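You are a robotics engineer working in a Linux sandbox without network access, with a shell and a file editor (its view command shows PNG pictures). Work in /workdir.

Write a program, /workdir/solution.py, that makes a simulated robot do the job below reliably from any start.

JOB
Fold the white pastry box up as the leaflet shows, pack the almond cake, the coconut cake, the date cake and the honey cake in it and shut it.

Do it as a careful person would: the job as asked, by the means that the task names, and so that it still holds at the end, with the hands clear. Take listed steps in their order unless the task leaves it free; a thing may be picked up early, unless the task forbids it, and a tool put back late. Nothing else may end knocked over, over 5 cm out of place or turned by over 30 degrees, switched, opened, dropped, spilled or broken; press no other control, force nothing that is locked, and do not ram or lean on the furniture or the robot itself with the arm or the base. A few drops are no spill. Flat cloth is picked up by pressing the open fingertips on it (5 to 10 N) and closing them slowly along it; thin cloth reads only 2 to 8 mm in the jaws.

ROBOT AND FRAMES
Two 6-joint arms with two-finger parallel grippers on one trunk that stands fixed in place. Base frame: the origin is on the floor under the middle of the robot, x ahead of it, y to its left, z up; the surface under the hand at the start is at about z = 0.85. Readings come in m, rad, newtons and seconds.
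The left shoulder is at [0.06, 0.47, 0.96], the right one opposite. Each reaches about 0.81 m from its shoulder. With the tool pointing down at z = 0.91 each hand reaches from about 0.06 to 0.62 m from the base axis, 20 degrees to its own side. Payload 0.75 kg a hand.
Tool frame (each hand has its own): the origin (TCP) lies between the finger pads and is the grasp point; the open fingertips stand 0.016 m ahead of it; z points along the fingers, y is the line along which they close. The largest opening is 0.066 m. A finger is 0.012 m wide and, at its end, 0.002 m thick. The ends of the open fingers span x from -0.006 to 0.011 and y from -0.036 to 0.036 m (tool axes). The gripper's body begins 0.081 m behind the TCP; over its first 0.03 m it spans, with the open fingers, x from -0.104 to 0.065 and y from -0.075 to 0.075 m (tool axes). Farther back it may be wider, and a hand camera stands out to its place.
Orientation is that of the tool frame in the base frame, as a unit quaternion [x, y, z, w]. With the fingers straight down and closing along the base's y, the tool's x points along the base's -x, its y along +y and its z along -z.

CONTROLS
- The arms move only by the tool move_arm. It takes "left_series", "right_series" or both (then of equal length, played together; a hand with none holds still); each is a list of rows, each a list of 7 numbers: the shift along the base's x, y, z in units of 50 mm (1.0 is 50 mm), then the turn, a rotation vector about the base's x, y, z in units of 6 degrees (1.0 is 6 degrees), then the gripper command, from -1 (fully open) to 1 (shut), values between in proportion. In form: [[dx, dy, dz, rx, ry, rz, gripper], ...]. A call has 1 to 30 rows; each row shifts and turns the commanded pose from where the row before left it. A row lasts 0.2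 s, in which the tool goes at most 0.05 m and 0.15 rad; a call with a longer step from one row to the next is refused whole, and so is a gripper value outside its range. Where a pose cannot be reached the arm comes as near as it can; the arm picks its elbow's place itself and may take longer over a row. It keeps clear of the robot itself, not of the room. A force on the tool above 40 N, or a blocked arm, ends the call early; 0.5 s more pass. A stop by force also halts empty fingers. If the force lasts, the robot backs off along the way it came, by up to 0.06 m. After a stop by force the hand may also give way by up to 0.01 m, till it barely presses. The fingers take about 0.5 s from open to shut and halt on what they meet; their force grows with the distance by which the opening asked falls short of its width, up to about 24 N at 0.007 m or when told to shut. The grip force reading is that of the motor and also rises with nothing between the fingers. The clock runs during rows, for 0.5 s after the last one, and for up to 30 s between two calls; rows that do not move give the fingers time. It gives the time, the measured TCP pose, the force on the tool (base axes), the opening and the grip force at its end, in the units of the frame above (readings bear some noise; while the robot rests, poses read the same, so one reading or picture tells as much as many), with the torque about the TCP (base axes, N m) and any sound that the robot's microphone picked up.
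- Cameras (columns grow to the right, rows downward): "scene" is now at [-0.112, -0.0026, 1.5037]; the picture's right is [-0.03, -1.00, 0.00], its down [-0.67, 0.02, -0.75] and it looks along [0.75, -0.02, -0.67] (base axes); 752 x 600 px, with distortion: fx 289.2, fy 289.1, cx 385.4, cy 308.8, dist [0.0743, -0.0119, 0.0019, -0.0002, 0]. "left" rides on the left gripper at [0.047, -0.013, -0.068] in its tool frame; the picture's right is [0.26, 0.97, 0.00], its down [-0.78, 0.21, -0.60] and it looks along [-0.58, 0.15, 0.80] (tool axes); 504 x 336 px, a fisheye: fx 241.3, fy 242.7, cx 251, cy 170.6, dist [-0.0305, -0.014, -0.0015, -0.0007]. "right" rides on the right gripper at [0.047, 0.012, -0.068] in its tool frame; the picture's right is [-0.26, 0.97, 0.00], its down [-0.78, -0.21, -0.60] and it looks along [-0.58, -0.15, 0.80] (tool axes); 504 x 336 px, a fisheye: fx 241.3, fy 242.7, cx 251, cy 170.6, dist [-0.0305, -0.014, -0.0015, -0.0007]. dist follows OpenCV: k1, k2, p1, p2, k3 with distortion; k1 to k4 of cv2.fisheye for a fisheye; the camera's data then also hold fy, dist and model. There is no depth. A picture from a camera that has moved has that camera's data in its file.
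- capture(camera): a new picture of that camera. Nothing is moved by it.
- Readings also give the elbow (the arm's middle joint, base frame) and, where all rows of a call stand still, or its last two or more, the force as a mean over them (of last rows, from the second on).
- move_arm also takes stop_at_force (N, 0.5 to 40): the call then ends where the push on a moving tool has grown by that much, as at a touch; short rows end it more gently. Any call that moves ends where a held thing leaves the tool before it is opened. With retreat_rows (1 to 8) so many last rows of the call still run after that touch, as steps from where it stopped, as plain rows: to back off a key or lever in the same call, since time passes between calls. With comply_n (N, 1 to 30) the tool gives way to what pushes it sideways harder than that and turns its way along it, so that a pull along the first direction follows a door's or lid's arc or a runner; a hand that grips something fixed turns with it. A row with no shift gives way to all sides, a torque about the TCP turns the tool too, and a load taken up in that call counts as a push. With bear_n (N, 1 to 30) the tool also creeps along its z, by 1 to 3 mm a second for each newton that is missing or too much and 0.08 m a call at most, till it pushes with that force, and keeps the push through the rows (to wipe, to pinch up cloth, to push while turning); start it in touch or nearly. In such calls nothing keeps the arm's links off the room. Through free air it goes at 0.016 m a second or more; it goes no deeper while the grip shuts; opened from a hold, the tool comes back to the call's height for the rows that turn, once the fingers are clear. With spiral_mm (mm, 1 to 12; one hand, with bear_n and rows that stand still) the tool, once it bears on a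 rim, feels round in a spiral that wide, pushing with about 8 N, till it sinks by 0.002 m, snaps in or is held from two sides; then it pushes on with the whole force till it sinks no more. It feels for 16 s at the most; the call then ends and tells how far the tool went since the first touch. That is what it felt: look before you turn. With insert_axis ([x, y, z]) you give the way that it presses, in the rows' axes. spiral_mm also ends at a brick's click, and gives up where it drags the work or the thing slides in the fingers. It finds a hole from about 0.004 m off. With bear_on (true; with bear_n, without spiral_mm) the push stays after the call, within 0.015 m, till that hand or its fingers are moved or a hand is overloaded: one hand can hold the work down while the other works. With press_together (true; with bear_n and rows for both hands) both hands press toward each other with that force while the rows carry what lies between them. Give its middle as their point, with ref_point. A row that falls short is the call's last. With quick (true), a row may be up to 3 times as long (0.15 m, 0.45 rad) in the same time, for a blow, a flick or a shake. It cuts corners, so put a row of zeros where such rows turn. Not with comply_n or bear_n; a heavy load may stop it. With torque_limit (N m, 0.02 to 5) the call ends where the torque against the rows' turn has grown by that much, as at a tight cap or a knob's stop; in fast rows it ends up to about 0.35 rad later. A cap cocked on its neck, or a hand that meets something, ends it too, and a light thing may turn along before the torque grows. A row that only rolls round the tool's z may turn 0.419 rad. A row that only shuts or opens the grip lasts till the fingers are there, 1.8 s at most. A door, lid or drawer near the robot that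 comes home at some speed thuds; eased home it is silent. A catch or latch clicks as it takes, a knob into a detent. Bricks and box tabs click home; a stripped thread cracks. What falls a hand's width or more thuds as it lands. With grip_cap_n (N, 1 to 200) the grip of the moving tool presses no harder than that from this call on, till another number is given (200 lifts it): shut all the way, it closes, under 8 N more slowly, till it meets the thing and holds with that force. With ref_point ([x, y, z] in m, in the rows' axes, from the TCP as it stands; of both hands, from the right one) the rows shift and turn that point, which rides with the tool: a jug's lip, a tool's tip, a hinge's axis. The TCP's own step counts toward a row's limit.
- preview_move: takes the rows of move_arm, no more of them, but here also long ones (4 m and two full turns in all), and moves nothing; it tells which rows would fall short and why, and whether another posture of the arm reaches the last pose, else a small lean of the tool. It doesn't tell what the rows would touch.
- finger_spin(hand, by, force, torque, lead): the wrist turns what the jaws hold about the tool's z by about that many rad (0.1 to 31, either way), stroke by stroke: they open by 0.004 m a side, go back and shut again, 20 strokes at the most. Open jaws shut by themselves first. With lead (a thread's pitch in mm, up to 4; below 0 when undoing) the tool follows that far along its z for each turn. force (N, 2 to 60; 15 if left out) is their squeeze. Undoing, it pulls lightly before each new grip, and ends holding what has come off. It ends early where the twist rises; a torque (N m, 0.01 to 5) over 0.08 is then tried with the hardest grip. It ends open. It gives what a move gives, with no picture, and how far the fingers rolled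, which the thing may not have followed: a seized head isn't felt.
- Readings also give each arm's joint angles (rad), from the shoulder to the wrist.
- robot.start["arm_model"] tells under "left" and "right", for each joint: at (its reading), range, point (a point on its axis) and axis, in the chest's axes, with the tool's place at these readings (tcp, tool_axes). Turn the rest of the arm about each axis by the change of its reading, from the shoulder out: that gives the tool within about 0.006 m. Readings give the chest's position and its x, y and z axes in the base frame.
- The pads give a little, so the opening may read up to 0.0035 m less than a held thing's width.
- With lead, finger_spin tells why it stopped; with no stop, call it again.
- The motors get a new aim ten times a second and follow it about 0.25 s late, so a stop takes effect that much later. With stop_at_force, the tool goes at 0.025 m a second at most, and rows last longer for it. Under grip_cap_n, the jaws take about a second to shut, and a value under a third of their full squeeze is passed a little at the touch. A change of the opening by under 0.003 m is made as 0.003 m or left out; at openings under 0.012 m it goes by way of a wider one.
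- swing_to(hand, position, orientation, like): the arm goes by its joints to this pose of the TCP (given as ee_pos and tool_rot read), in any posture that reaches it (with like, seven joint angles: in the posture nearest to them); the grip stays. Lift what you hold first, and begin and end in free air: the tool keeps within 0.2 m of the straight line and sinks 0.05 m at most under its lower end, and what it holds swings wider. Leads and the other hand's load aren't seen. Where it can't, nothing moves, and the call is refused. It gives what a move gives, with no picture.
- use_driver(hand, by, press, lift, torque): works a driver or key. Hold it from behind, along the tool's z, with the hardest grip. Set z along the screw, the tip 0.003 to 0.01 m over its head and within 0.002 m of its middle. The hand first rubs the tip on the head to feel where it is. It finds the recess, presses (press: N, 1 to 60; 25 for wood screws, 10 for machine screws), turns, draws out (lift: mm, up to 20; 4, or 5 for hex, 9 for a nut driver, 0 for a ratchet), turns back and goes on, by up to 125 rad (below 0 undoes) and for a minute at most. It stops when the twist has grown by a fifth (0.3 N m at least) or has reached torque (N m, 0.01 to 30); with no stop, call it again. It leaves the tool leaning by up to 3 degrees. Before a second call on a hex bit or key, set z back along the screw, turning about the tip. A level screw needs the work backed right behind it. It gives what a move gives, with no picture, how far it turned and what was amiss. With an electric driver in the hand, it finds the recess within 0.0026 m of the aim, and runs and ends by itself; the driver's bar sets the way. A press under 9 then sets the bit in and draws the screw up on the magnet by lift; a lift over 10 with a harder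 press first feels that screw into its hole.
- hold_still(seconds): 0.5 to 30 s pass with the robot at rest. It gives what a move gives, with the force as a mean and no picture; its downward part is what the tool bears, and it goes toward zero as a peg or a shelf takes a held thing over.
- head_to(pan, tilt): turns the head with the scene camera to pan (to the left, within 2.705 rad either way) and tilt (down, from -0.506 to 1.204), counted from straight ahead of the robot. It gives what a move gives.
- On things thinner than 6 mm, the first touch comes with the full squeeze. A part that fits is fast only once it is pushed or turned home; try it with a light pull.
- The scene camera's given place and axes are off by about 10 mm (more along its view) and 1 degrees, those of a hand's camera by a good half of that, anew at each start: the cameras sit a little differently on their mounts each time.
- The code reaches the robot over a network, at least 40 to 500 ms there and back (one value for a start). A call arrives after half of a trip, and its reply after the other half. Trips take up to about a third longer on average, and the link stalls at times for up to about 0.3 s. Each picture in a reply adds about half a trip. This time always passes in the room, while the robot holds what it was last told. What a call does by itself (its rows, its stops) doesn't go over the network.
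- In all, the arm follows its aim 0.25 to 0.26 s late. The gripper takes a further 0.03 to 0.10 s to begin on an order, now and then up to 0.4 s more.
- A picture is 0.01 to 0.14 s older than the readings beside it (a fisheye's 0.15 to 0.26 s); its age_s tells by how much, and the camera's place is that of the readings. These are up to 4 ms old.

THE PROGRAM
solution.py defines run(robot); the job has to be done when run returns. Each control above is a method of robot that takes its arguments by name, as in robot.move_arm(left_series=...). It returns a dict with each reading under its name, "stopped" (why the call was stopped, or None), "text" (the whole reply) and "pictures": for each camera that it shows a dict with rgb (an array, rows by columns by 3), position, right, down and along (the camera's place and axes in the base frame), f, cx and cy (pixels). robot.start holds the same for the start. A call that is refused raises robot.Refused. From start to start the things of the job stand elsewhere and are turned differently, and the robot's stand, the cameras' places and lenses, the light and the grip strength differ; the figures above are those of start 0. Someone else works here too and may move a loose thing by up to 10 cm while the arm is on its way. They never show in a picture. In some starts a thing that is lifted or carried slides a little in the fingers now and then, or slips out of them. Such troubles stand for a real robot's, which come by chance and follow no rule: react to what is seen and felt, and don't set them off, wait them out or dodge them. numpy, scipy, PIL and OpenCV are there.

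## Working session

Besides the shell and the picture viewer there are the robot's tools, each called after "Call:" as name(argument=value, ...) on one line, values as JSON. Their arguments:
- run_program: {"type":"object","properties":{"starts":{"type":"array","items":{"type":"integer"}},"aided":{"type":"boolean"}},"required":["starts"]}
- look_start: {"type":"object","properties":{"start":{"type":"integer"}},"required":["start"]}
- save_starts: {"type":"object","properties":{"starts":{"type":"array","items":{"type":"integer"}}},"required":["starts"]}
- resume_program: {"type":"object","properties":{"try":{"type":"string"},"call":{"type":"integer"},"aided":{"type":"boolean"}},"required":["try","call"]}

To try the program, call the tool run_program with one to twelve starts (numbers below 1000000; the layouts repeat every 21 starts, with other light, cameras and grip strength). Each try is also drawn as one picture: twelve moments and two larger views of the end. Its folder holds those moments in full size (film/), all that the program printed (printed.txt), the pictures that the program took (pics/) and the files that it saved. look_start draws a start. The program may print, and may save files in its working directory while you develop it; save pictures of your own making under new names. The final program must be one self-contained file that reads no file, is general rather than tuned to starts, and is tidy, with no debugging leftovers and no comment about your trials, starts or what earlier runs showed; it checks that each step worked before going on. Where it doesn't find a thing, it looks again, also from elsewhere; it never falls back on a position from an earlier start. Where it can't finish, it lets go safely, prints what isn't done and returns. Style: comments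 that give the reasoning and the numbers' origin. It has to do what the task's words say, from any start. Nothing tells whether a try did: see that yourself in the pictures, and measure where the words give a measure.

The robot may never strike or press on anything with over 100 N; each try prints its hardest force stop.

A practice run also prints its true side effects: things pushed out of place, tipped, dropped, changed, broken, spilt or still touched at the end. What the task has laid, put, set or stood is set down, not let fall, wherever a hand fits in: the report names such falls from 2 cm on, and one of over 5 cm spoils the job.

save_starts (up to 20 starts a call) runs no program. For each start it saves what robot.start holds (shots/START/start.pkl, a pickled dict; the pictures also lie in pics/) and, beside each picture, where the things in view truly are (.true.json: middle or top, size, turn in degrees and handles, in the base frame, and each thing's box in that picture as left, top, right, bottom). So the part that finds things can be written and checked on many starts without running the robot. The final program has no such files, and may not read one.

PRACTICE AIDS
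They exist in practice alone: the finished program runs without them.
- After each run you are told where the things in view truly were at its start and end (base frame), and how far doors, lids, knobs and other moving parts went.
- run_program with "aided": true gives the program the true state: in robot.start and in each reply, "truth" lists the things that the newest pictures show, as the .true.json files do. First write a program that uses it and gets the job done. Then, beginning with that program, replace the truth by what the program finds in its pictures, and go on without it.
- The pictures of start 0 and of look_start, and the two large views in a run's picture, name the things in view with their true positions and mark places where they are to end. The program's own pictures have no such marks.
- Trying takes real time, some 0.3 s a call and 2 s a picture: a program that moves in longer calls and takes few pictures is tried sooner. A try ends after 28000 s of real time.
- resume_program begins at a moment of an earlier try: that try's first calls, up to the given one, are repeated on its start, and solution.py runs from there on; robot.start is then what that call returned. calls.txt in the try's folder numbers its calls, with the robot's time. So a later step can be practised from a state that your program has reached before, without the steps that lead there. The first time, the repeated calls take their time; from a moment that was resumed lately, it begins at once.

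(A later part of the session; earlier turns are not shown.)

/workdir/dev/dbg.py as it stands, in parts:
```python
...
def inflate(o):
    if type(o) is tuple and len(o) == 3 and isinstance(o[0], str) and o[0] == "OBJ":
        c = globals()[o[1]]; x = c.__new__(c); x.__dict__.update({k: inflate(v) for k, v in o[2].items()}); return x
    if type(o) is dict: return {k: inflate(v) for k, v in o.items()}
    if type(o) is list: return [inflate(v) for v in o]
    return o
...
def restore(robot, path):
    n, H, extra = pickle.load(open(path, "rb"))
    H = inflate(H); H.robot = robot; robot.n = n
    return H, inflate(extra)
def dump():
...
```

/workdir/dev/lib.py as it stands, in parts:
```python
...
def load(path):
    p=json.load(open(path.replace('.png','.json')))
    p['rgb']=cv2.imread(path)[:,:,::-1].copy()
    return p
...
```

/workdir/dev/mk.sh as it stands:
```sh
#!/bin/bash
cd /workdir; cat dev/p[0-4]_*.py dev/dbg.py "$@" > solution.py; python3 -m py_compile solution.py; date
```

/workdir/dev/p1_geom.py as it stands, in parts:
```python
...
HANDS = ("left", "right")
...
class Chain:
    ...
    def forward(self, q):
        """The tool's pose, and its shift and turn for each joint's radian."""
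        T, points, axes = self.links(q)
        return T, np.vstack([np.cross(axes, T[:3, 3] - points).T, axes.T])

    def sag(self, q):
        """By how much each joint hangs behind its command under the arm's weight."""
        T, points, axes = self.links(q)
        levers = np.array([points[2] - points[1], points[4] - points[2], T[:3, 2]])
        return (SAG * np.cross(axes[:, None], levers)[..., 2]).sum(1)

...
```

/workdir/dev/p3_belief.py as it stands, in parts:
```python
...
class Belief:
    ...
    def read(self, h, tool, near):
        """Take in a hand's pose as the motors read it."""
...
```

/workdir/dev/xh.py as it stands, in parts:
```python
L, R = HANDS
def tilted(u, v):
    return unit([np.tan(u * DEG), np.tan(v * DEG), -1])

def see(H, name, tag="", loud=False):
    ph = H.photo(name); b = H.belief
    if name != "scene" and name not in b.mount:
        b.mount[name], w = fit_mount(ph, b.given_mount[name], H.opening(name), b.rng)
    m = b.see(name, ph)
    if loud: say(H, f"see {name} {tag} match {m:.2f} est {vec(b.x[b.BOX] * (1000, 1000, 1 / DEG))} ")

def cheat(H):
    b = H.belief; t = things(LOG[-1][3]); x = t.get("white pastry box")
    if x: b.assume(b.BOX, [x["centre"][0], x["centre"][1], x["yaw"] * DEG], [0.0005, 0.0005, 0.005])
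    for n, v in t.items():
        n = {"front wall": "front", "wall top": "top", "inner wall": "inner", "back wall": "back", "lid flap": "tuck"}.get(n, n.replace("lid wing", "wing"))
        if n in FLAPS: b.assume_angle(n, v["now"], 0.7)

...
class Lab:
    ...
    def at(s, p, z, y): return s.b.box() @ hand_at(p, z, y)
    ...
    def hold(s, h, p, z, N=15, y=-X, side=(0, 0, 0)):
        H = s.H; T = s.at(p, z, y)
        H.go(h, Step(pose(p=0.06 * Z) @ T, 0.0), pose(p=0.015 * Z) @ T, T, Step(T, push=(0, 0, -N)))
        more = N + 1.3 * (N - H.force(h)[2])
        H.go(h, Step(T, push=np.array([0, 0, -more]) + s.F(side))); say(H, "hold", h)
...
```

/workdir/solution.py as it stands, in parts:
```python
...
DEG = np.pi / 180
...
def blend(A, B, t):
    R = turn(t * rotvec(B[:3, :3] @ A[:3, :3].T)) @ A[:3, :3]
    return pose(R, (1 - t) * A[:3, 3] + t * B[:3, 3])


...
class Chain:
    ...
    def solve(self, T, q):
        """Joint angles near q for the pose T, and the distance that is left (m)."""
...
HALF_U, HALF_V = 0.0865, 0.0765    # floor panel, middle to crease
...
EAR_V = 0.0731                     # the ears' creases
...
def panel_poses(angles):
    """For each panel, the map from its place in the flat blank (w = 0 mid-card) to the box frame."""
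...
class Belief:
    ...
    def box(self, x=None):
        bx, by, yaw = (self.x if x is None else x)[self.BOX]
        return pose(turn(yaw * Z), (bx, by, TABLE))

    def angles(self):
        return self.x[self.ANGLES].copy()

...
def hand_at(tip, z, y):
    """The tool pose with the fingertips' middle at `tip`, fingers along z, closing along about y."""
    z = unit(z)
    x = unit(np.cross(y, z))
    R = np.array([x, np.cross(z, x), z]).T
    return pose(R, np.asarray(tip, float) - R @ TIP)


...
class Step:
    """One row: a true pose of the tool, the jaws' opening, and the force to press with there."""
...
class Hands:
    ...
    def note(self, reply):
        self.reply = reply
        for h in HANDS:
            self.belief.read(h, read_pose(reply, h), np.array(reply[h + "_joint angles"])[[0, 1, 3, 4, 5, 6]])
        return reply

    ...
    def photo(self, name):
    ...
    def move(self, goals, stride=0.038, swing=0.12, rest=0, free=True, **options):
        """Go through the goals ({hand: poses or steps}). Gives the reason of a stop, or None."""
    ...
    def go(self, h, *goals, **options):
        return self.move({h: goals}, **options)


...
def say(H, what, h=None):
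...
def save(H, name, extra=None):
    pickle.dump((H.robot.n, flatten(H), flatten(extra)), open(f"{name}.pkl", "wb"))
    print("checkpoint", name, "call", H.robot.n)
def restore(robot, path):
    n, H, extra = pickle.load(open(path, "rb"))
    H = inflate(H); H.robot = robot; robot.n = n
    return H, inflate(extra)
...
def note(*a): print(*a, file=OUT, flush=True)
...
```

View /workdir/v/a.png

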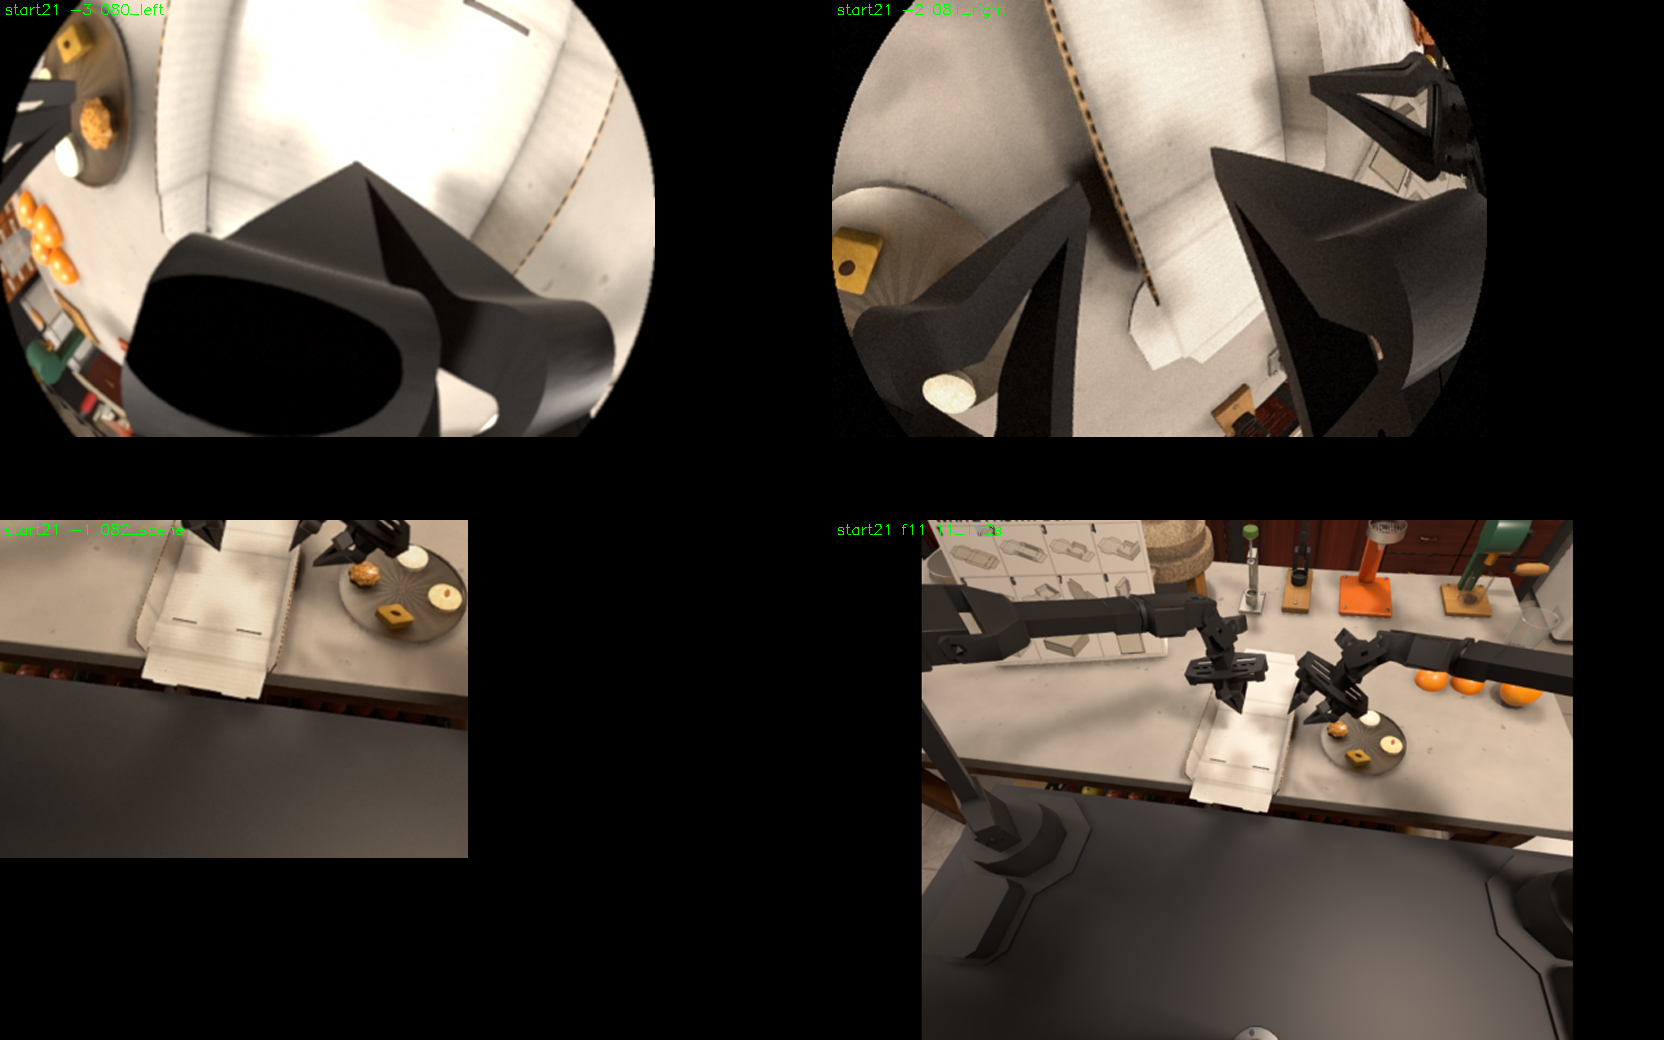

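```bash
cd /workdir; cat > dev/clear.py <<'EOF'
"""Design-time clearance model of the hands."""
import numpy as np
from scipy.spatial import cKDTree
def loft(sections, step=0.005):
    pts=[]
    for (z0,*a),(z1,*b) in zip(sections,sections[1:]):
        for t in np.linspace(0,1,max(2,int(abs(z1-z0)/step)+1)):
            x0,x1,y0,y1=np.array(a)*(1-t)+np.array(b)*t; z=z0+(z1-z0)*t
            xs=np.linspace(x0,x1,max(2,int((x1-x0)/step)+1)); ys=np.linspace(y0,y1,max(2,int((y1-y0)/step)+1))
            for i,x in enumerate(xs):
                for j,y in enumerate(ys):
                    if t in(0,1) or i in(0,len(xs)-1) or j in(0,len(ys)-1): pts.append((x,y,z))
    return np.array(pts)
def block(x0,x1,y,z0,z1): return loft([(z0,x0,x1,-y,y),(z1,x0,x1,-y,y)],0.008)
FINGER=loft([(0.016,-0.001,0.0086,-0.0004,0.0019),(-0.03,-0.017,0.018,0.004,0.0213),(-0.081,-0.025,0.025,0.004,0.04)],0.004)
BODY=np.vstack([block(-0.04,0.04,0.075,-0.125,-0.081),block(0.03,0.065,0.03,-0.11,-0.075),block(-0.104,-0.035,0.025,-0.14,-0.081),block(-0.03,0.03,0.03,-0.24,-0.125)])
def cloud(T,gap):
    f=FINGER+(0,gap/2,0)
    return np.vstack([f,f*(1,-1,1),BODY])@T[:3,:3].T+T[:3,3]
def between(A,ga,B,gb):
    return cKDTree(cloud(A,ga)).query(cloud(B,gb),distance_upper_bound=0.08)[0].min()
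EOF
cat > dev/fake.py <<'EOF'
"""Dry run: an ideal robot without physics, to catch crashes, reach errors and hands that meet.
usage: [START=k] [FROM=runs/dir:call] [SET='left side=73,...'] [BOX=x,y,yaw] fake.py [layout]"""
import sys,runpy,pickle,json,copy,os,numpy as np
from scipy.spatial.transform import Rotation as Rot
sys.path.insert(0,'/workdir/dev'); import clear
class Fake:
    class Refused(Exception): pass
    def __init__(s,n):
        s.start=pickle.load(open(f'/workdir/shots/{n}/start.pkl','rb')); s.start['truth']=json.load(open(f'/workdir/shots/{n}/pics/000_scene.true.json'))['things']
        s.first=s.start; s.n=0
        s.g=runpy.run_path('/workdir/solution.py'); s.ch={h:s.g['Chain'](s.start['arm_model'][h],np.array(s.start['chest position'])) for h in('left','right')}
        if os.environ.get('FROM'):
            d,c=os.environ['FROM'].split(':'); log=pickle.load(open(f'/workdir/{d}/log.pkl','rb')); r=dict(s.start); s.n=int(c)
            for k,a,kw,x in log:
                if k<=int(c): r.update(x)
            s.start=r
        s.r=dict(s.start)
    def move_arm(s,**kw):
        s.r=dict(s.r); s.n+=1; tracks={}; lim={}
        for h in('left','right'):
            rows=kw.get(h+'_series') or []
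            assert len(rows)<=30
            p=np.array(s.r[h+'_ee_pos']); R=Rot.from_quat(s.r[h+'_tool_rot']); q=np.array(s.r[h+'_joint angles'])[[0,1,3,4,5,6]]
            tracks[h]=[(s.g['pose'](R.as_matrix(),p),s.r[h+'_opening'])]
            if not rows: continue
            m=9; q5=9; jump=0
            for r in rows:
                assert np.linalg.norm(r[:3])<=1 and np.linalg.norm(r[3:6])*np.radians(6)<=.15 and -1<=r[6]<=1,r
                p=p+np.array(r[:3])*.05; R=Rot.from_rotvec(np.radians(6)*np.array(r[3:6]))*R; q0=q; q,e=s.ch[h].solve(s.g['pose'](R.as_matrix(),p),q)
                tracks[h].append((s.g['pose'](R.as_matrix(),p),(1-r[6])*.033)); m=min(m,np.abs(q[:,None]-s.ch[h].range).min()); q5=min(q5,abs(q[4])); jump=max(jump,np.abs(q-q0).max())
            lim[h]=(m,q5,jump)
            s.r[h+'_ee_pos']=list(p); s.r[h+'_tool_rot']=list(R.as_quat()); s.r[h+'_joint angles']=list(np.insert(q,2,0)); s.r[h+'_opening']=(1-rows[-1][6])*.033; n=len(rows)
        gap=min(clear.between(*tracks['left'][min(i,len(tracks['left'])-1)],*tracks['right'][min(i,len(tracks['right'])-1)]) for i in range(0,n+1,1))
        low={h:min(clear.cloud(*t)[:,2].min() for t in tracks[h])-.85 for h in lim}
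        warn=(f' hands {gap*1000:.0f}mm' if gap<0.025 else '')+''.join(f' {h} limit {np.degrees(m):.0f} q5 {np.degrees(q5):.0f} jump {np.degrees(j):.0f}' for h,(m,q5,j) in lim.items() if m<.1 or q5<.2 or j>.35)+''.join(f' {h} low {v*1000:.0f}' for h,v in low.items() if v<-0.03)
        if warn: print('call',s.n,warn)
        s.r['truth']=copy.deepcopy(s.r['truth'])
        for t in s.r['truth']:
            if os.environ.get('BOX') and s.r['time']>8 and t['name']=='white pastry box': x,y,a=map(float,os.environ['BOX'].split(',')); t['centre']=[x,y,.851]; t['yaw']=a
            for item in filter(None,os.environ.get('SET','').split(',')):
                k,v=item.split('=')
                if t['name'].endswith(k) and 'now' in t: t['now']=float(v)
        s.r['time']+=n*.2+.8; s.r['text']=''
        return s.r
    def capture(s,camera):
        r=dict(s.r); p=dict(s.first['pictures'][camera]); s.n+=1
        if camera!='scene':
            g=s.g; C=g['read_pose'](r,camera)@g['inverse'](g['read_pose'](s.first,camera))@g['given_pose'](p); p['position']=C[:3,3]; p['right'],p['down'],p['along']=C[:3,:3].T
        p['rgb']=p['rgb']*0+128
        return {'pictures':{camera:p},'text':'','stopped':None,'truth':r['truth']}
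    def hold_still(s,seconds): s.n+=1; s.r['time']+=seconds; return s.r
    def preview_move(s,**k): s.n+=1; return s.r
    def head_to(s,**k): s.n+=1; return s.r
if __name__=='__main__':
    os.chdir('/tmp'); sys.path.insert(0,'/workdir'); 
    f=Fake(int(sys.argv[1]) if len(sys.argv)>1 else 0); runpy.run_path('/workdir/solution.py')['run'](f); print('end: call',f.n,'time',round(f.r['time']))
EOF
cat >> dev/xh.py <<'EOF'
    def ear(s, h, which, end, tests=(), tilt=0):
        H, b = s.H, s.b; sg = 1 if which == "right" else -1; e = 1 if end == "back" else -1
        P = b.box() @ panel_poses(b.angles())[which + " side"]
        z = -sg * X * np.cos(tilt * DEG) + Z * np.sin(tilt * DEG); inward = Z * np.cos(tilt * DEG) + sg * X * np.sin(tilt * DEG)
        def f(a, up=0.0, r=0.04):
            gap = 0.055 * np.clip((a + 5) / 60, 0, 1)
            p = np.array([sg * (HALF_U + 0.024 + up), e * (EAR_V + r * np.cos(a * DEG)), r * np.sin(a * DEG)])
            return Step(P @ hand_at(p - inward * gap / 2, z, sg * inward), gap)
        def arc(a, c): return [f(x) for x in np.linspace(a, c, int(abs(c - a) / 15) + 2)[1:]]
        H.go(h, f(-25, 0.06), f(-25)); now = -25
        for top, dwell in tests:
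            H.go(h, *arc(now, top), free=False, rest=1); say(H, f"ear {top}", h)
            if dwell: H.note(H.robot.hold_still(seconds=dwell)); say(H, "dwelt", h)
            H.go(h, *arc(top, 10), free=False, rest=1); now = 10; say(H, "free")
        H.go(h, *arc(now, 130), free=False, rest=1); say(H, "ear 130", h)
        shut = P @ hand_at([sg * (HALF_U + 0.024), e * (EAR_V - 0.03), 0.002], z, sg * inward)
        H.go(h, Step(blend(f(130).T, shut, 0.5), 0.03), Step(shut, 0.0), free=False, rest=3); say(H, "squeezed", h)
        H.go(h, Step(shut, 0.03), f(130), *arc(130, 60), f(60, 0.06), free=False); say(H, "ear done")
EOF
cat > dev/x8.py <<'EOF'


def work(robot):
    H, _ = restore(robot, "/workdir/runs/013_start21/sides.pkl"); b = H.belief
    s = Lab(H); at = s.at
    s.hold(L, (-0.025, 0.0, 0.0035), tilted(20, 0), 15)
    H.go(R, at((0.13, -0.05, 0.10), tilted(-17, 0), -X))
    s.ear(R, "right", "front", tests=((100, 0), (100, 10)))
    s.ear(R, "right", "back", tilt=8)
    H.move({R: [Step(at((0.10, 0.0, 0.10), tilted(-25, 0), -X), 0.0)], L: [at((-0.025, 0.0, 0.07), tilted(20, 0), -X), at((-0.11, 0.0, 0.10), tilted(17, 0), -X)]}, rest=2)
    see(H, R, loud=True); cheat(H)
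    s.hold(R, (0.03, 0.0, 0.0035), tilted(-25, 0), 15)
    s.ear(L, "left", "back")
    s.ear(L, "left", "front")
    H.go(L, at((-0.06, -0.12, 0.09), tilted(10, 10), -X), rest=2); see(H, L, loud=True); H.photo("scene"); say(H, "end"); save(H, "ears")
EOF
dev/mk.sh dev/xh.py dev/x8.py; FROM=runs/013_start21:64 python3 dev/fake.py 0; cut -c1-170 /tmp/out.txt; tail -5 runs/013_start21/calls.txt | cut -c1-200; head -5 runs/013_start21/calls.txt | cut -c1-200
```

```text
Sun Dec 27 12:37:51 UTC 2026
call 66  left low -38
call 78  right low -31
call 79  right low -31
call 80  right low -35
call 81  left low -38
call 83  right low -73
call 84  right low -105
checkpoint ears call 95
end: call 95 time 182
[66 t=114] hold tip -42.9,-17.3,-40.7 off -17.9,-17.3,-44.2 F 1,0,-3 op 0.0 gf 21.1 box 353,100,-94 ls=73 rs=75 
[69 t=120] ear 100 tip 91.0,-119.6,-3.5 off 9.7,-53.5,-31.2 F 0,0,-3 op 55.0 gf 0.1 box 353,100,-94 ls=73 rs=75 
[70 t=123] free box 353,100,-94 ls=73 rs=75 
[71 t=125] ear 100 tip 90.9,-119.8,-3.6 off 9.7,-53.6,-31.2 F 0,0,-3 op 55.0 gf 0.1 box 353,100,-94 ls=73 rs=75 
[72 t=135] dwelt tip 90.9,-119.8,-3.6 off 9.7,-53.6,-31.2 F 0,0,-3 op 55.0 gf 0.1 box 353,100,-94 ls=73 rs=75 
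[73 t=137] free box 353,100,-94 ls=73 rs=75 
[74 t=140] ear 130 tip 102.4,-102.2,-4.8 off 12.7,-54.8,-30.2 F 0,0,-3 op 55.0 gf 0.1 box 353,100,-94 ls=73 rs=75 
[75 t=142] squeezed tip 100.5,-96.4,-6.2 off 9.6,-53.3,-31.3 F 0,0,-3 op 0.0 gf 0.1 box 353,100,-94 ls=73 rs=75 
[76 t=145] ear done box 353,100,-94 ls=73 rs=75 
[78 t=150] ear 130 tip 99.7,22.4,-28.0 off 11.2,-25.0,-49.8 F 0,0,-3 op 55.0 gf 0.1 box 353,100,-94 ls=73 rs=75 
[79 t=152] squeezed tip 102.2,18.1,-25.0 off 11.4,-25.0,-50.1 F 0,0,-3 op 0.0 gf 0.1 box 353,100,-94 ls=73 rs=75 
[80 t=155] ear done box 353,100,-94 ls=73 rs=75 
[82 t=157] see right  match 0.00 est 353.0,100.0,-93.9  box 353,100,-94 ls=73 rs=75 
[84 t=160] hold tip 66.6,-37.9,-104.9 off 36.6,-37.9,-108.4 F 0,0,-3 op 0.0 gf 0.1 box 353,100,-94 ls=73 rs=75 
[86 t=166] ear 130 tip -157.1,76.4,3.9 off -66.4,29.0,-21.4 F 1,0,-3 op 55.0 gf 21.1 box 353,100,-94 ls=73 rs=75 
[87 t=168] squeezed tip -156.2,70.7,3.3 off -64.5,27.6,-21.6 F 1,0,-3 op 0.0 gf 21.1 box 353,100,-94 ls=73 rs=75 
[88 t=170] ear done box 353,100,-94 ls=73 rs=75 
[90 t=176] ear 130 tip -190.5,-52.6,-22.1 off -99.8,-5.2,-47.3 F 1,0,-3 op 55.0 gf 21.1 box 353,100,-94 ls=73 rs=75 
[91 t=178] squeezed tip -191.6,-48.3,-22.3 off -99.9,-5.2,-47.2 F 1,0,-3 op 0.0 gf 21.1 box 353,100,-94 ls=73 rs=75 
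[92 t=180] ear done box 353,100,-94 ls=73 rs=75 
[94 t=182] see left  match 0.00 est 353.0,100.0,-94.0  box 353,100,-94 ls=73 rs=75 
[95 t=182] end box 353,100,-94 ls=73 rs=75 
60 109.6 s move_arm
61 111.4 s move_arm
62 111.5 s capture
63 111.7 s capture
64 111.8 s capture
1 2.6 s move_arm
2 2.6 s capture
3 3.0 s capture
4 4.6 s move_arm
5 8.9 s move_arm
```

```bash
cd /workdir; python3 - <<'EOF'
s=open('dev/fake.py').read()
s=s.replace("""        s.r=dict(s.start)
""","""        s.r=dict(s.start); s.cmd={}
        for h in s.ch:
            q=np.array(s.r[h+'_joint angles'])[[0,1,3,4,5,6]]; s.cmd[h]=s.ch[h].forward(q+s.ch[h].sag(q))[0]
            s.r[h+'_ft_force']=s.r[h+'_mean force']=[0,0,20]
""")
s=s.replace("""p=np.array(s.r[h+'_ee_pos']); R=Rot.from_quat(s.r[h+'_tool_rot']); q=np.array(s.r[h+'_joint angles'])[[0,1,3,4,5,6]]
            tracks[h]=[(s.g['pose'](R.as_matrix(),p),s.r[h+'_opening'])]""","""p=s.cmd[h][:3,3]; R=Rot.from_matrix(s.cmd[h][:3,:3]); q=np.array(s.r[h+'_joint angles'])[[0,1,3,4,5,6]]
            tracks[h]=[(s.g['read_pose'](s.r,h),s.r[h+'_opening'])]""")
s=s.replace("""q0=q; q,e=s.ch[h].solve(s.g['pose'](R.as_matrix(),p),q)
                tracks[h].append((s.g['pose'](R.as_matrix(),p),(1-r[6])*.033))""","""q0=q; s.cmd[h]=s.g['pose'](R.as_matrix(),p); q,e=s.ch[h].solve(s.cmd[h],q); q=q-s.ch[h].sag(q); T=s.ch[h].forward(q)[0]
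                tracks[h].append((T,(1-r[6])*.033))""")
s=s.replace("s.r[h+'_ee_pos']=list(p); s.r[h+'_tool_rot']=list(R.as_quat());","s.r[h+'_ee_pos']=list(T[:3,3]); s.r[h+'_tool_rot']=list(Rot.from_matrix(T[:3,:3]).as_quat());")
s=s.replace("if v<-0.03)","if v<-0.04)")
open('dev/fake.py','w').write(s)
s=open('dev/dbg.py').read()
s=s.replace("    return H, inflate(extra)","    if hasattr(robot.robot, 'cmd'): robot.robot.cmd = {h: H.arm[h].sent for h in HANDS}\n    return H, inflate(extra)")
s=s.replace("if hasattr(robot.robot, 'cmd')","if type(robot.robot).__name__ == 'Fake'")
open('dev/dbg.py','w').write(s)
EOF
dev/mk.sh dev/xh.py dev/x8.py; FROM=runs/013_start21:64 python3 dev/fake.py 0; cut -c1-170 /tmp/out.txt | head -30;  python3 - <<'EOF'
import pickle
log=pickle.load(open('/workdir/runs/013_start21/log.pkl','rb')); print([(n,a) for n,a,k,r in log][-6:], [(n,a) for n,a,k,r in log][:6])
EOF
```

```text
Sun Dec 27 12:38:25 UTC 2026
call 83  right low -67
call 84  right low -67
checkpoint ears call 95
end: call 95 time 181
[66 t=114] hold tip -26.8,1.6,3.1 off -1.8,1.6,-0.4 F 0,0,20 op 0.0 gf 21.1 box 353,100,-94 ls=73 rs=75 
[69 t=120] ear 100 tip 92.3,-116.6,5.7 off 11.0,-50.4,-21.9 F 0,0,20 op 55.0 gf 0.1 box 353,100,-94 ls=73 rs=75 
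[70 t=123] free box 353,100,-94 ls=73 rs=75 
[71 t=125] ear 100 tip 92.3,-116.7,5.6 off 11.0,-50.6,-22.0 F 0,0,20 op 55.0 gf 0.1 box 353,100,-94 ls=73 rs=75 
[72 t=135] dwelt tip 92.3,-116.7,5.6 off 11.0,-50.6,-22.0 F 0,0,20 op 55.0 gf 0.1 box 353,100,-94 ls=73 rs=75 
[73 t=137] free box 353,100,-94 ls=73 rs=75 
[74 t=140] ear 130 tip 103.7,-99.3,4.7 off 14.0,-51.9,-20.7 F 0,0,20 op 55.0 gf 0.1 box 353,100,-94 ls=73 rs=75 
[75 t=142] squeezed tip 101.8,-93.6,3.2 off 11.0,-50.5,-21.9 F 0,0,20 op 0.0 gf 0.1 box 353,100,-94 ls=73 rs=75 
[76 t=145] ear done box 353,100,-94 ls=73 rs=75 
[78 t=150] ear 130 tip 101.2,24.0,-20.9 off 12.7,-23.4,-42.7 F 0,0,20 op 55.0 gf 0.1 box 353,100,-94 ls=73 rs=75 
[79 t=152] squeezed tip 103.7,19.7,-17.7 off 12.8,-23.4,-42.8 F 0,0,20 op 0.0 gf 0.1 box 353,100,-94 ls=73 rs=75 
[80 t=155] ear done box 353,100,-94 ls=73 rs=75 
[82 t=157] see right  match 0.00 est 353.0,100.0,-93.9  box 353,100,-94 ls=73 rs=75 
[84 t=160] hold tip 42.7,-24.3,-43.0 off 12.7,-24.3,-46.5 F 0,0,20 op 0.0 gf 0.1 box 353,100,-94 ls=73 rs=75 
[86 t=165] ear 130 tip -157.0,77.1,12.4 off -66.3,29.7,-12.8 F 0,0,20 op 55.0 gf 21.1 box 353,100,-94 ls=73 rs=75 
[87 t=167] squeezed tip -156.2,71.4,12.1 off -64.4,28.3,-12.8 F 0,0,20 op 0.0 gf 21.1 box 353,100,-94 ls=73 rs=75 
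[88 t=170] ear done box 353,100,-94 ls=73 rs=75 
[90 t=175] ear 130 tip -190.3,-51.4,-8.8 off -99.7,-4.0,-34.0 F 0,0,20 op 55.0 gf 21.1 box 353,100,-94 ls=73 rs=75 
[91 t=177] squeezed tip -191.4,-47.1,-9.2 off -99.7,-4.0,-34.1 F 0,0,20 op 0.0 gf 21.1 box 353,100,-94 ls=73 rs=75 
[92 t=180] ear done box 353,100,-94 ls=73 rs=75 
[94 t=181] see left  match 0.00 est 353.0,100.0,-94.0  box 353,100,-94 ls=73 rs=75 
[95 t=181] end box 353,100,-94 ls=73 rs=75 
[(59, 'move_arm'), (60, 'move_arm'), (61, 'move_arm'), (62, 'capture'), (63, 'capture'), (64, 'capture')] [(1, 'move_arm'), (2, 'capture'), (3, 'capture'), (4, 'move_arm'), (5, 'move_arm'), (6, 'move_arm')]
```

```bash
cd /workdir; cat > /tmp/dbg1.py <<'EOF'
import sys,os,runpy,numpy as np
sys.path.insert(0,'/workdir/dev'); os.environ['FROM']='runs/013_start21:64'; os.chdir('/tmp')
import fake
f=fake.Fake(0); g=runpy.run_path('/workdir/solution.py')
rb=g['Spy'](f); H,_=g['restore'](rb,'/workdir/runs/013_start21/sides.pkl'); s=g['Lab'](H)
np.set_printoptions(precision=3,suppress=True)
for h in('left','right'): print(h,H.belief.q[h],f.r[h+'_joint angles'],H.arm[h].sent[:3,3],f.r[h+'_ee_pos'],f.ch[h].forward(H.belief.q[h])[0][:3,3],H.belief.chain[h].forward(H.belief.q[h])[0][:3,3])
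H.go('right', s.at((0.13, -0.05, 0.10), g['tilted'](-17, 0), -g['X'])); print(H.missed, f.cmd['right'][:3,3],H.arm['right'].sent[:3,3])
EOF
python3 /tmp/dbg1.py
```

```text
left [0.762 0.303 1.56  0.265 1.141 0.682] [0.761, 0.302, 0.0, 1.562, 0.265, 1.14, 0.682] [0.366 0.115 0.969] [0.362, 0.1164, 0.9505] [0.362 0.116 0.95 ] [0.362 0.116 0.95 ]
right [0.886 0.364 1.535 0.473 0.789 0.638] [0.887, 0.361, 0.0, 1.538, 0.473, 0.785, 0.639] [ 0.355 -0.009  0.981] [0.351, -0.0119, 0.9581] [ 0.351 -0.011  0.958] [ 0.351 -0.011  0.958]
{'right': array([ 0.053,  0.019, -0.009,  0.305, -0.016,  0.012])} [ 0.297 -0.026  0.986] [ 0.315 -0.02   0.984]
```

```bash
cd /workdir; python3 - <<'EOF'
s=open('dev/dbg.py').read()
s=s.replace("    if type(robot.robot)","    for h in HANDS: H.arm[h].belief, H.arm[h].chain = H.belief, H.belief.chain[h]\n    if type(robot.robot)")
open('dev/dbg.py','w').write(s)
EOF
dev/mk.sh dev/xh.py dev/x8.py; FROM=runs/013_start21:64 python3 dev/fake.py 0; cut -c1-100 /tmp/out.txt | head -30
```

```text
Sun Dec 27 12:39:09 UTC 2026
checkpoint ears call 95
end: call 95 time 181
[66 t=114] hold tip -26.8,1.6,3.1 off -1.8,1.6,-0.4 F 0,0,20 op 0.0 gf 21.1 box 353,100,-94 ls=73 rs
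[69 t=120] ear 100 tip 80.8,-61.3,26.4 off -0.5,4.8,-1.3 F 0,0,20 op 55.0 gf 0.1 box 353,100,-94 ls=
[70 t=122] free box 353,100,-94 ls=73 rs=75 
[71 t=125] ear 100 tip 80.8,-61.4,26.3 off -0.5,4.7,-1.4 F 0,0,20 op 55.0 gf 0.1 box 353,100,-94 ls=
[72 t=135] dwelt tip 80.8,-61.4,26.3 off -0.5,4.7,-1.4 F 0,0,20 op 55.0 gf 0.1 box 353,100,-94 ls=73
[73 t=137] free box 353,100,-94 ls=73 rs=75 
[74 t=140] ear 130 tip 92.3,-44.0,25.3 off 2.5,3.4,-0.1 F 0,0,20 op 55.0 gf 0.1 box 353,100,-94 ls=7
[75 t=142] squeezed tip 90.3,-38.3,23.8 off -0.5,4.8,-1.3 F 0,0,20 op 0.0 gf 0.1 box 353,100,-94 ls=
[76 t=144] ear done box 353,100,-94 ls=73 rs=75 
[78 t=150] ear 130 tip 87.5,46.2,27.0 off -1.0,-1.2,5.3 F 0,0,20 op 55.0 gf 0.1 box 353,100,-94 ls=7
[79 t=152] squeezed tip 90.0,42.0,30.3 off -0.8,-1.1,5.2 F 0,0,20 op 0.0 gf 0.1 box 353,100,-94 ls=7
[80 t=154] ear done box 353,100,-94 ls=73 rs=75 
[82 t=157] see right  match 0.00 est 353.0,100.0,-93.9  box 353,100,-94 ls=73 rs=75 
[84 t=160] hold tip 30.2,-1.1,1.4 off 0.2,-1.1,-2.1 F 0,0,20 op 0.0 gf 0.1 box 353,100,-94 ls=73 rs=
[86 t=165] ear 130 tip -90.7,47.3,28.7 off -0.1,-0.1,3.5 F 0,0,20 op 55.0 gf 21.1 box 353,100,-94 ls
[87 t=167] squeezed tip -89.9,41.6,28.3 off 1.9,-1.5,3.4 F 0,0,20 op 0.0 gf 21.1 box 353,100,-94 ls=
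[88 t=169] ear done box 353,100,-94 ls=73 rs=75 
[90 t=175] ear 130 tip -90.3,-42.1,27.2 off 0.4,5.3,1.9 F 0,0,20 op 55.0 gf 21.1 box 353,100,-94 ls=
[91 t=177] squeezed tip -91.4,-37.8,26.8 off 0.4,5.3,1.9 F 0,0,20 op 0.0 gf 21.1 box 353,100,-94 ls=
[92 t=179] ear done box 353,100,-94 ls=73 rs=75 
[94 t=181] see left  match 0.00 est 353.0,100.0,-94.0  box 353,100,-94 ls=73 rs=75 
[95 t=181] end box 353,100,-94 ls=73 rs=75 
```

Call:
resume_program(try="013_start21", call=64, aided=true)

```text
start 21: the program ran to its end; ended at 179 s after 31 calls; force stops 0; side effects: cake box is still touched; picture: runs/014_start21/film.png
truly, at the start (base frame, m): white pastry box middle [0.41, 0.189, 0.851], turned -94.0 degrees; almond cake middle [0.371, -0.217, 0.864], turned -14.0 degrees; white pastry box inside top [0.412, 0.189, 0.853], turned -94.0 degrees; coconut cake middle [0.443, -0.173, 0.864], turned -104.0 degrees; date cake middle [0.327, -0.145, 0.863], turned -104.0 degrees; honey cake middle [0.399, -0.101, 0.863], turned -14.0 degrees; cake salver middle [0.385, -0.159, 0.853], turned -59.0 degrees; white pastry box right front ear middle [0.301, 0.088, 0.851], turned to -0.0 degrees (shut 90.0, open 0.0); white pastry box wall top middle [0.285, 0.198, 0.851], turned to -0.0 degrees (shut 90.0, open 0.0); white pastry box inner wall middle [0.26, 0.2, 0.851], turned to -0.0 degrees (shut 90.0, open 0.0); white pastry box front wall middle [0.311, 0.196, 0.851], turned to -0.0 degrees (shut 90.0, open 0.0); white pastry box right side middle [0.402, 0.08, 0.851], turned to 0.0 degrees (shut 90.0, open 0.0); white pastry box left front ear middle [0.316, 0.305, 0.851], turned to -0.0 degrees (shut 90.0, open 0.0); white pastry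 box right back ear middle [0.5, 0.073, 0.851], turned to 0.0 degrees (shut 90.0, open 0.0); white pastry box left side middle [0.418, 0.298, 0.851], turned to 0.0 degrees (shut 90.0, open 0.0); white pastry box back wall middle [0.509, 0.182, 0.851], turned to -0.0 degrees (shut 90.0, open 0.0)
truly, at the end (base frame, m): white pastry box middle [0.354, 0.105, 0.851], turned -94.0 degrees; almond cake middle [0.371, -0.217, 0.864], turned -14.0 degrees; white pastry box inside top [0.356, 0.105, 0.853], turned -94.0 degrees; coconut cake middle [0.443, -0.173, 0.864], turned -104.0 degrees; date cake middle [0.327, -0.145, 0.863], turned -104.0 degrees; honey cake middle [0.399, -0.101, 0.863], turned -14.0 degrees; white pastry box right side middle [0.347, 0.01, 0.872], turned to 66.3 degrees (shut 90.0, open 0.0); white pastry box right back ear middle [0.422, 0.027, 0.882], turned to 90.4 degrees (shut 90.0, open 0.0); white pastry box left front ear middle [0.288, 0.179, 0.883], turned to 91.8 degrees (shut 90.0, open 0.0); white pastry box back wall middle [0.453, 0.097, 0.851], turned to 0.1 degrees (shut 90.0, open 0.0); white pastry box front wall middle [0.255, 0.113, 0.852], turned to 0.2 degrees (shut 90.0, open 0.0); white pastry box right front ear middle [0.246, 0.021, 0.874], turned to 7.5 degrees (shut 90.0, open 0.0); white pastry box wall top middle [0.23, 0.115, 0.852], turned to -0.3 degrees (shut 90.0, open 0.0); white pastry box inner wall middle [0.204, 0.117, 0.852], turned to 0.4 degrees (shut 90.0, open 0.0); white pastry box left back ear middle [0.432, 0.17, 0.882], turned to 91.2 degrees (shut 90.0, open 0.0); white pastry box left side middle [0.362, 0.199, 0.873], turned to 68.8 degrees (shut 90.0, open 0.0)
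truly, parts that move: white pastry box right front ear turns from 90 (shut) to 0 (open) degrees: -0 at the start, -8.5 to 26.3 on the way, 7.5 at the end; white pastry box wall top turns from 90 (shut) to 0 (open) degrees: -0 at the start, -0.3 to 3.9 on the way, -0.3 at the end; white pastry box inner wall turns from 90 (shut) to 0 (open) degrees: -0 at the start, -0 to 3 on the way, 0.4 at the end; white pastry box front wall turns from 90 (shut) to 0 (open) degrees: -0 at the start, -8.8 to 0.2 on the way, 0.2 at the end; white pastry box right side turns from 90 (shut) to 0 (open) degrees: 0 at the start, 0 to 139.1 on the way, 66.3 at the end; white pastry box left front ear turns from 90 (shut) to 0 (open) degrees: -0 at the start, -5.7 to 172 on the way, 91.8 at the end; white pastry box right back ear turns from 90 (shut) to 0 (open) degrees: 0 at the start, -8.5 to 172 on the way, 90.4 at the end; white pastry box left side turns from 90 (shut) to 0 (open) degrees: 0 at the start, 0 to 137.7 on the way, 68.8 at the end
checkpoint ears call 95
```

```bash
cd /workdir; ls runs | tail -3; cat runs/014*/out.txt
```

```text
013_start42
013_start63
014_start21
[66 t=114] hold tip -28.3,-0.1,2.5 off -3.3,-0.1,-1.0 F 1,1,17 op 0.0 gf 20.5 box 353,100,-94 ls=73 rs=75 
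[69 t=120] ear 100 tip 76.7,-101.6,24.8 off -4.6,-35.5,-2.9 F 17,-14,2 op 53.1 gf 0.0 box 361,108,-96 tilt 2 bw=2 fw=-9 iw=3 ls=73 rfe=26 rs=110 wt=4 
[70 t=122] free box 360,103,-93 ls=73 rs=99 
[71 t=124] ear 100 tip 80.4,-65.4,29.8 off -0.9,0.8,2.2 F 6,-4,-1 op 55.3 gf 0.0 box 358,104,-94 ls=73 rfe=8 rs=75 
[72 t=135] dwelt tip 79.6,-64.6,30.0 off -1.7,1.5,2.4 F 5,-3,0 op 55.3 gf 0.0 box 358,104,-94 ls=73 rfe=8 rs=75 
[73 t=137] free box 358,104,-94 ls=73 rfe=3 rs=71 
[74 t=139] ear 130 tip 87.9,-46.7,26.3 off -1.8,0.7,0.9 F -4,2,0 op 54.9 gf 0.1 box 358,104,-94 ls=73 rfe=7 rs=71 
[75 t=141] squeezed tip 89.0,-46.5,26.1 off -1.9,-3.4,1.0 F 7,-5,0 op 2.1 gf 25.3 box 358,104,-94 ls=73 rfe=7 rs=76 
[76 t=144] ear done box 358,104,-94 ls=72 rfe=7 rs=75 
[78 t=149] ear 130 tip 88.5,47.6,19.2 off 0.1,0.3,-2.5 F -8,7,-1 op 54.5 gf 0.0 box 358,104,-94 ls=72 rbe=148 rfe=7 rs=73 
[79 t=150] squeezed tip 88.8,44.4,19.4 off -2.1,1.3,-5.6 F -11,8,-0 op 7.3 gf 26.3 box 358,104,-94 ls=72 rbe=172 rfe=7 rs=67 
[80 t=153] ear done box 358,103,-94 ls=72 rbe=90 rs=66 
[82 t=155] see right  match 0.78 est 353.0,100.1,-93.9  box 355,105,-95 ls=72 rbe=90 rfe=7 rs=66 
[84 t=158] hold tip 30.6,-1.4,1.3 off 0.6,-1.4,-2.2 F -2,2,14 op 0.0 gf 20.4 box 355,105,-94 ls=72 rbe=90 rfe=7 rs=66 
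[86 t=163] ear 130 tip -90.1,48.0,24.2 off 0.6,0.6,-1.1 F 4,7,-1 op 54.9 gf 0.2 box 355,105,-94 lbe=140 ls=72 rbe=90 rfe=7 rs=66 
[87 t=165] squeezed tip -91.1,46.7,23.9 off 0.7,3.6,-1.0 F 3,10,-0 op 6.7 gf 25.9 box 354,105,-94 lbe=172 ls=73 rbe=90 rfe=7 rs=66 
[88 t=168] ear done box 354,105,-94 lbe=91 ls=69 rbe=90 rfe=7 rs=66 
[90 t=173] ear 130 tip -90.7,-48.1,24.4 off 0.0,-0.7,-0.9 F -2,-6,1 op 55.3 gf 0.5 box 354,105,-94 lbe=91 lfe=140 ls=72 rbe=90 rfe=7 rs=66 
[91 t=174] squeezed tip -90.9,-46.5,24.4 off 0.9,-3.4,-0.5 F -4,-9,2 op 6.7 gf 25.9 box 354,105,-94 lbe=91 lfe=172 ls=73 rbe=90 rfe=7 rs=66 
[92 t=177] ear done box 354,105,-94 lbe=91 lfe=92 ls=69 rbe=90 rfe=8 rs=66 
[94 t=178] see left  match 0.29 est 355.0,105.0,-95.0  box 354,105,-94 lbe=91 lfe=92 ls=69 rfe=8 rs=66 
[95 t=178] end box 354,105,-94 lbe=91 lfe=92 ls=69 rfe=8 rs=66 
```

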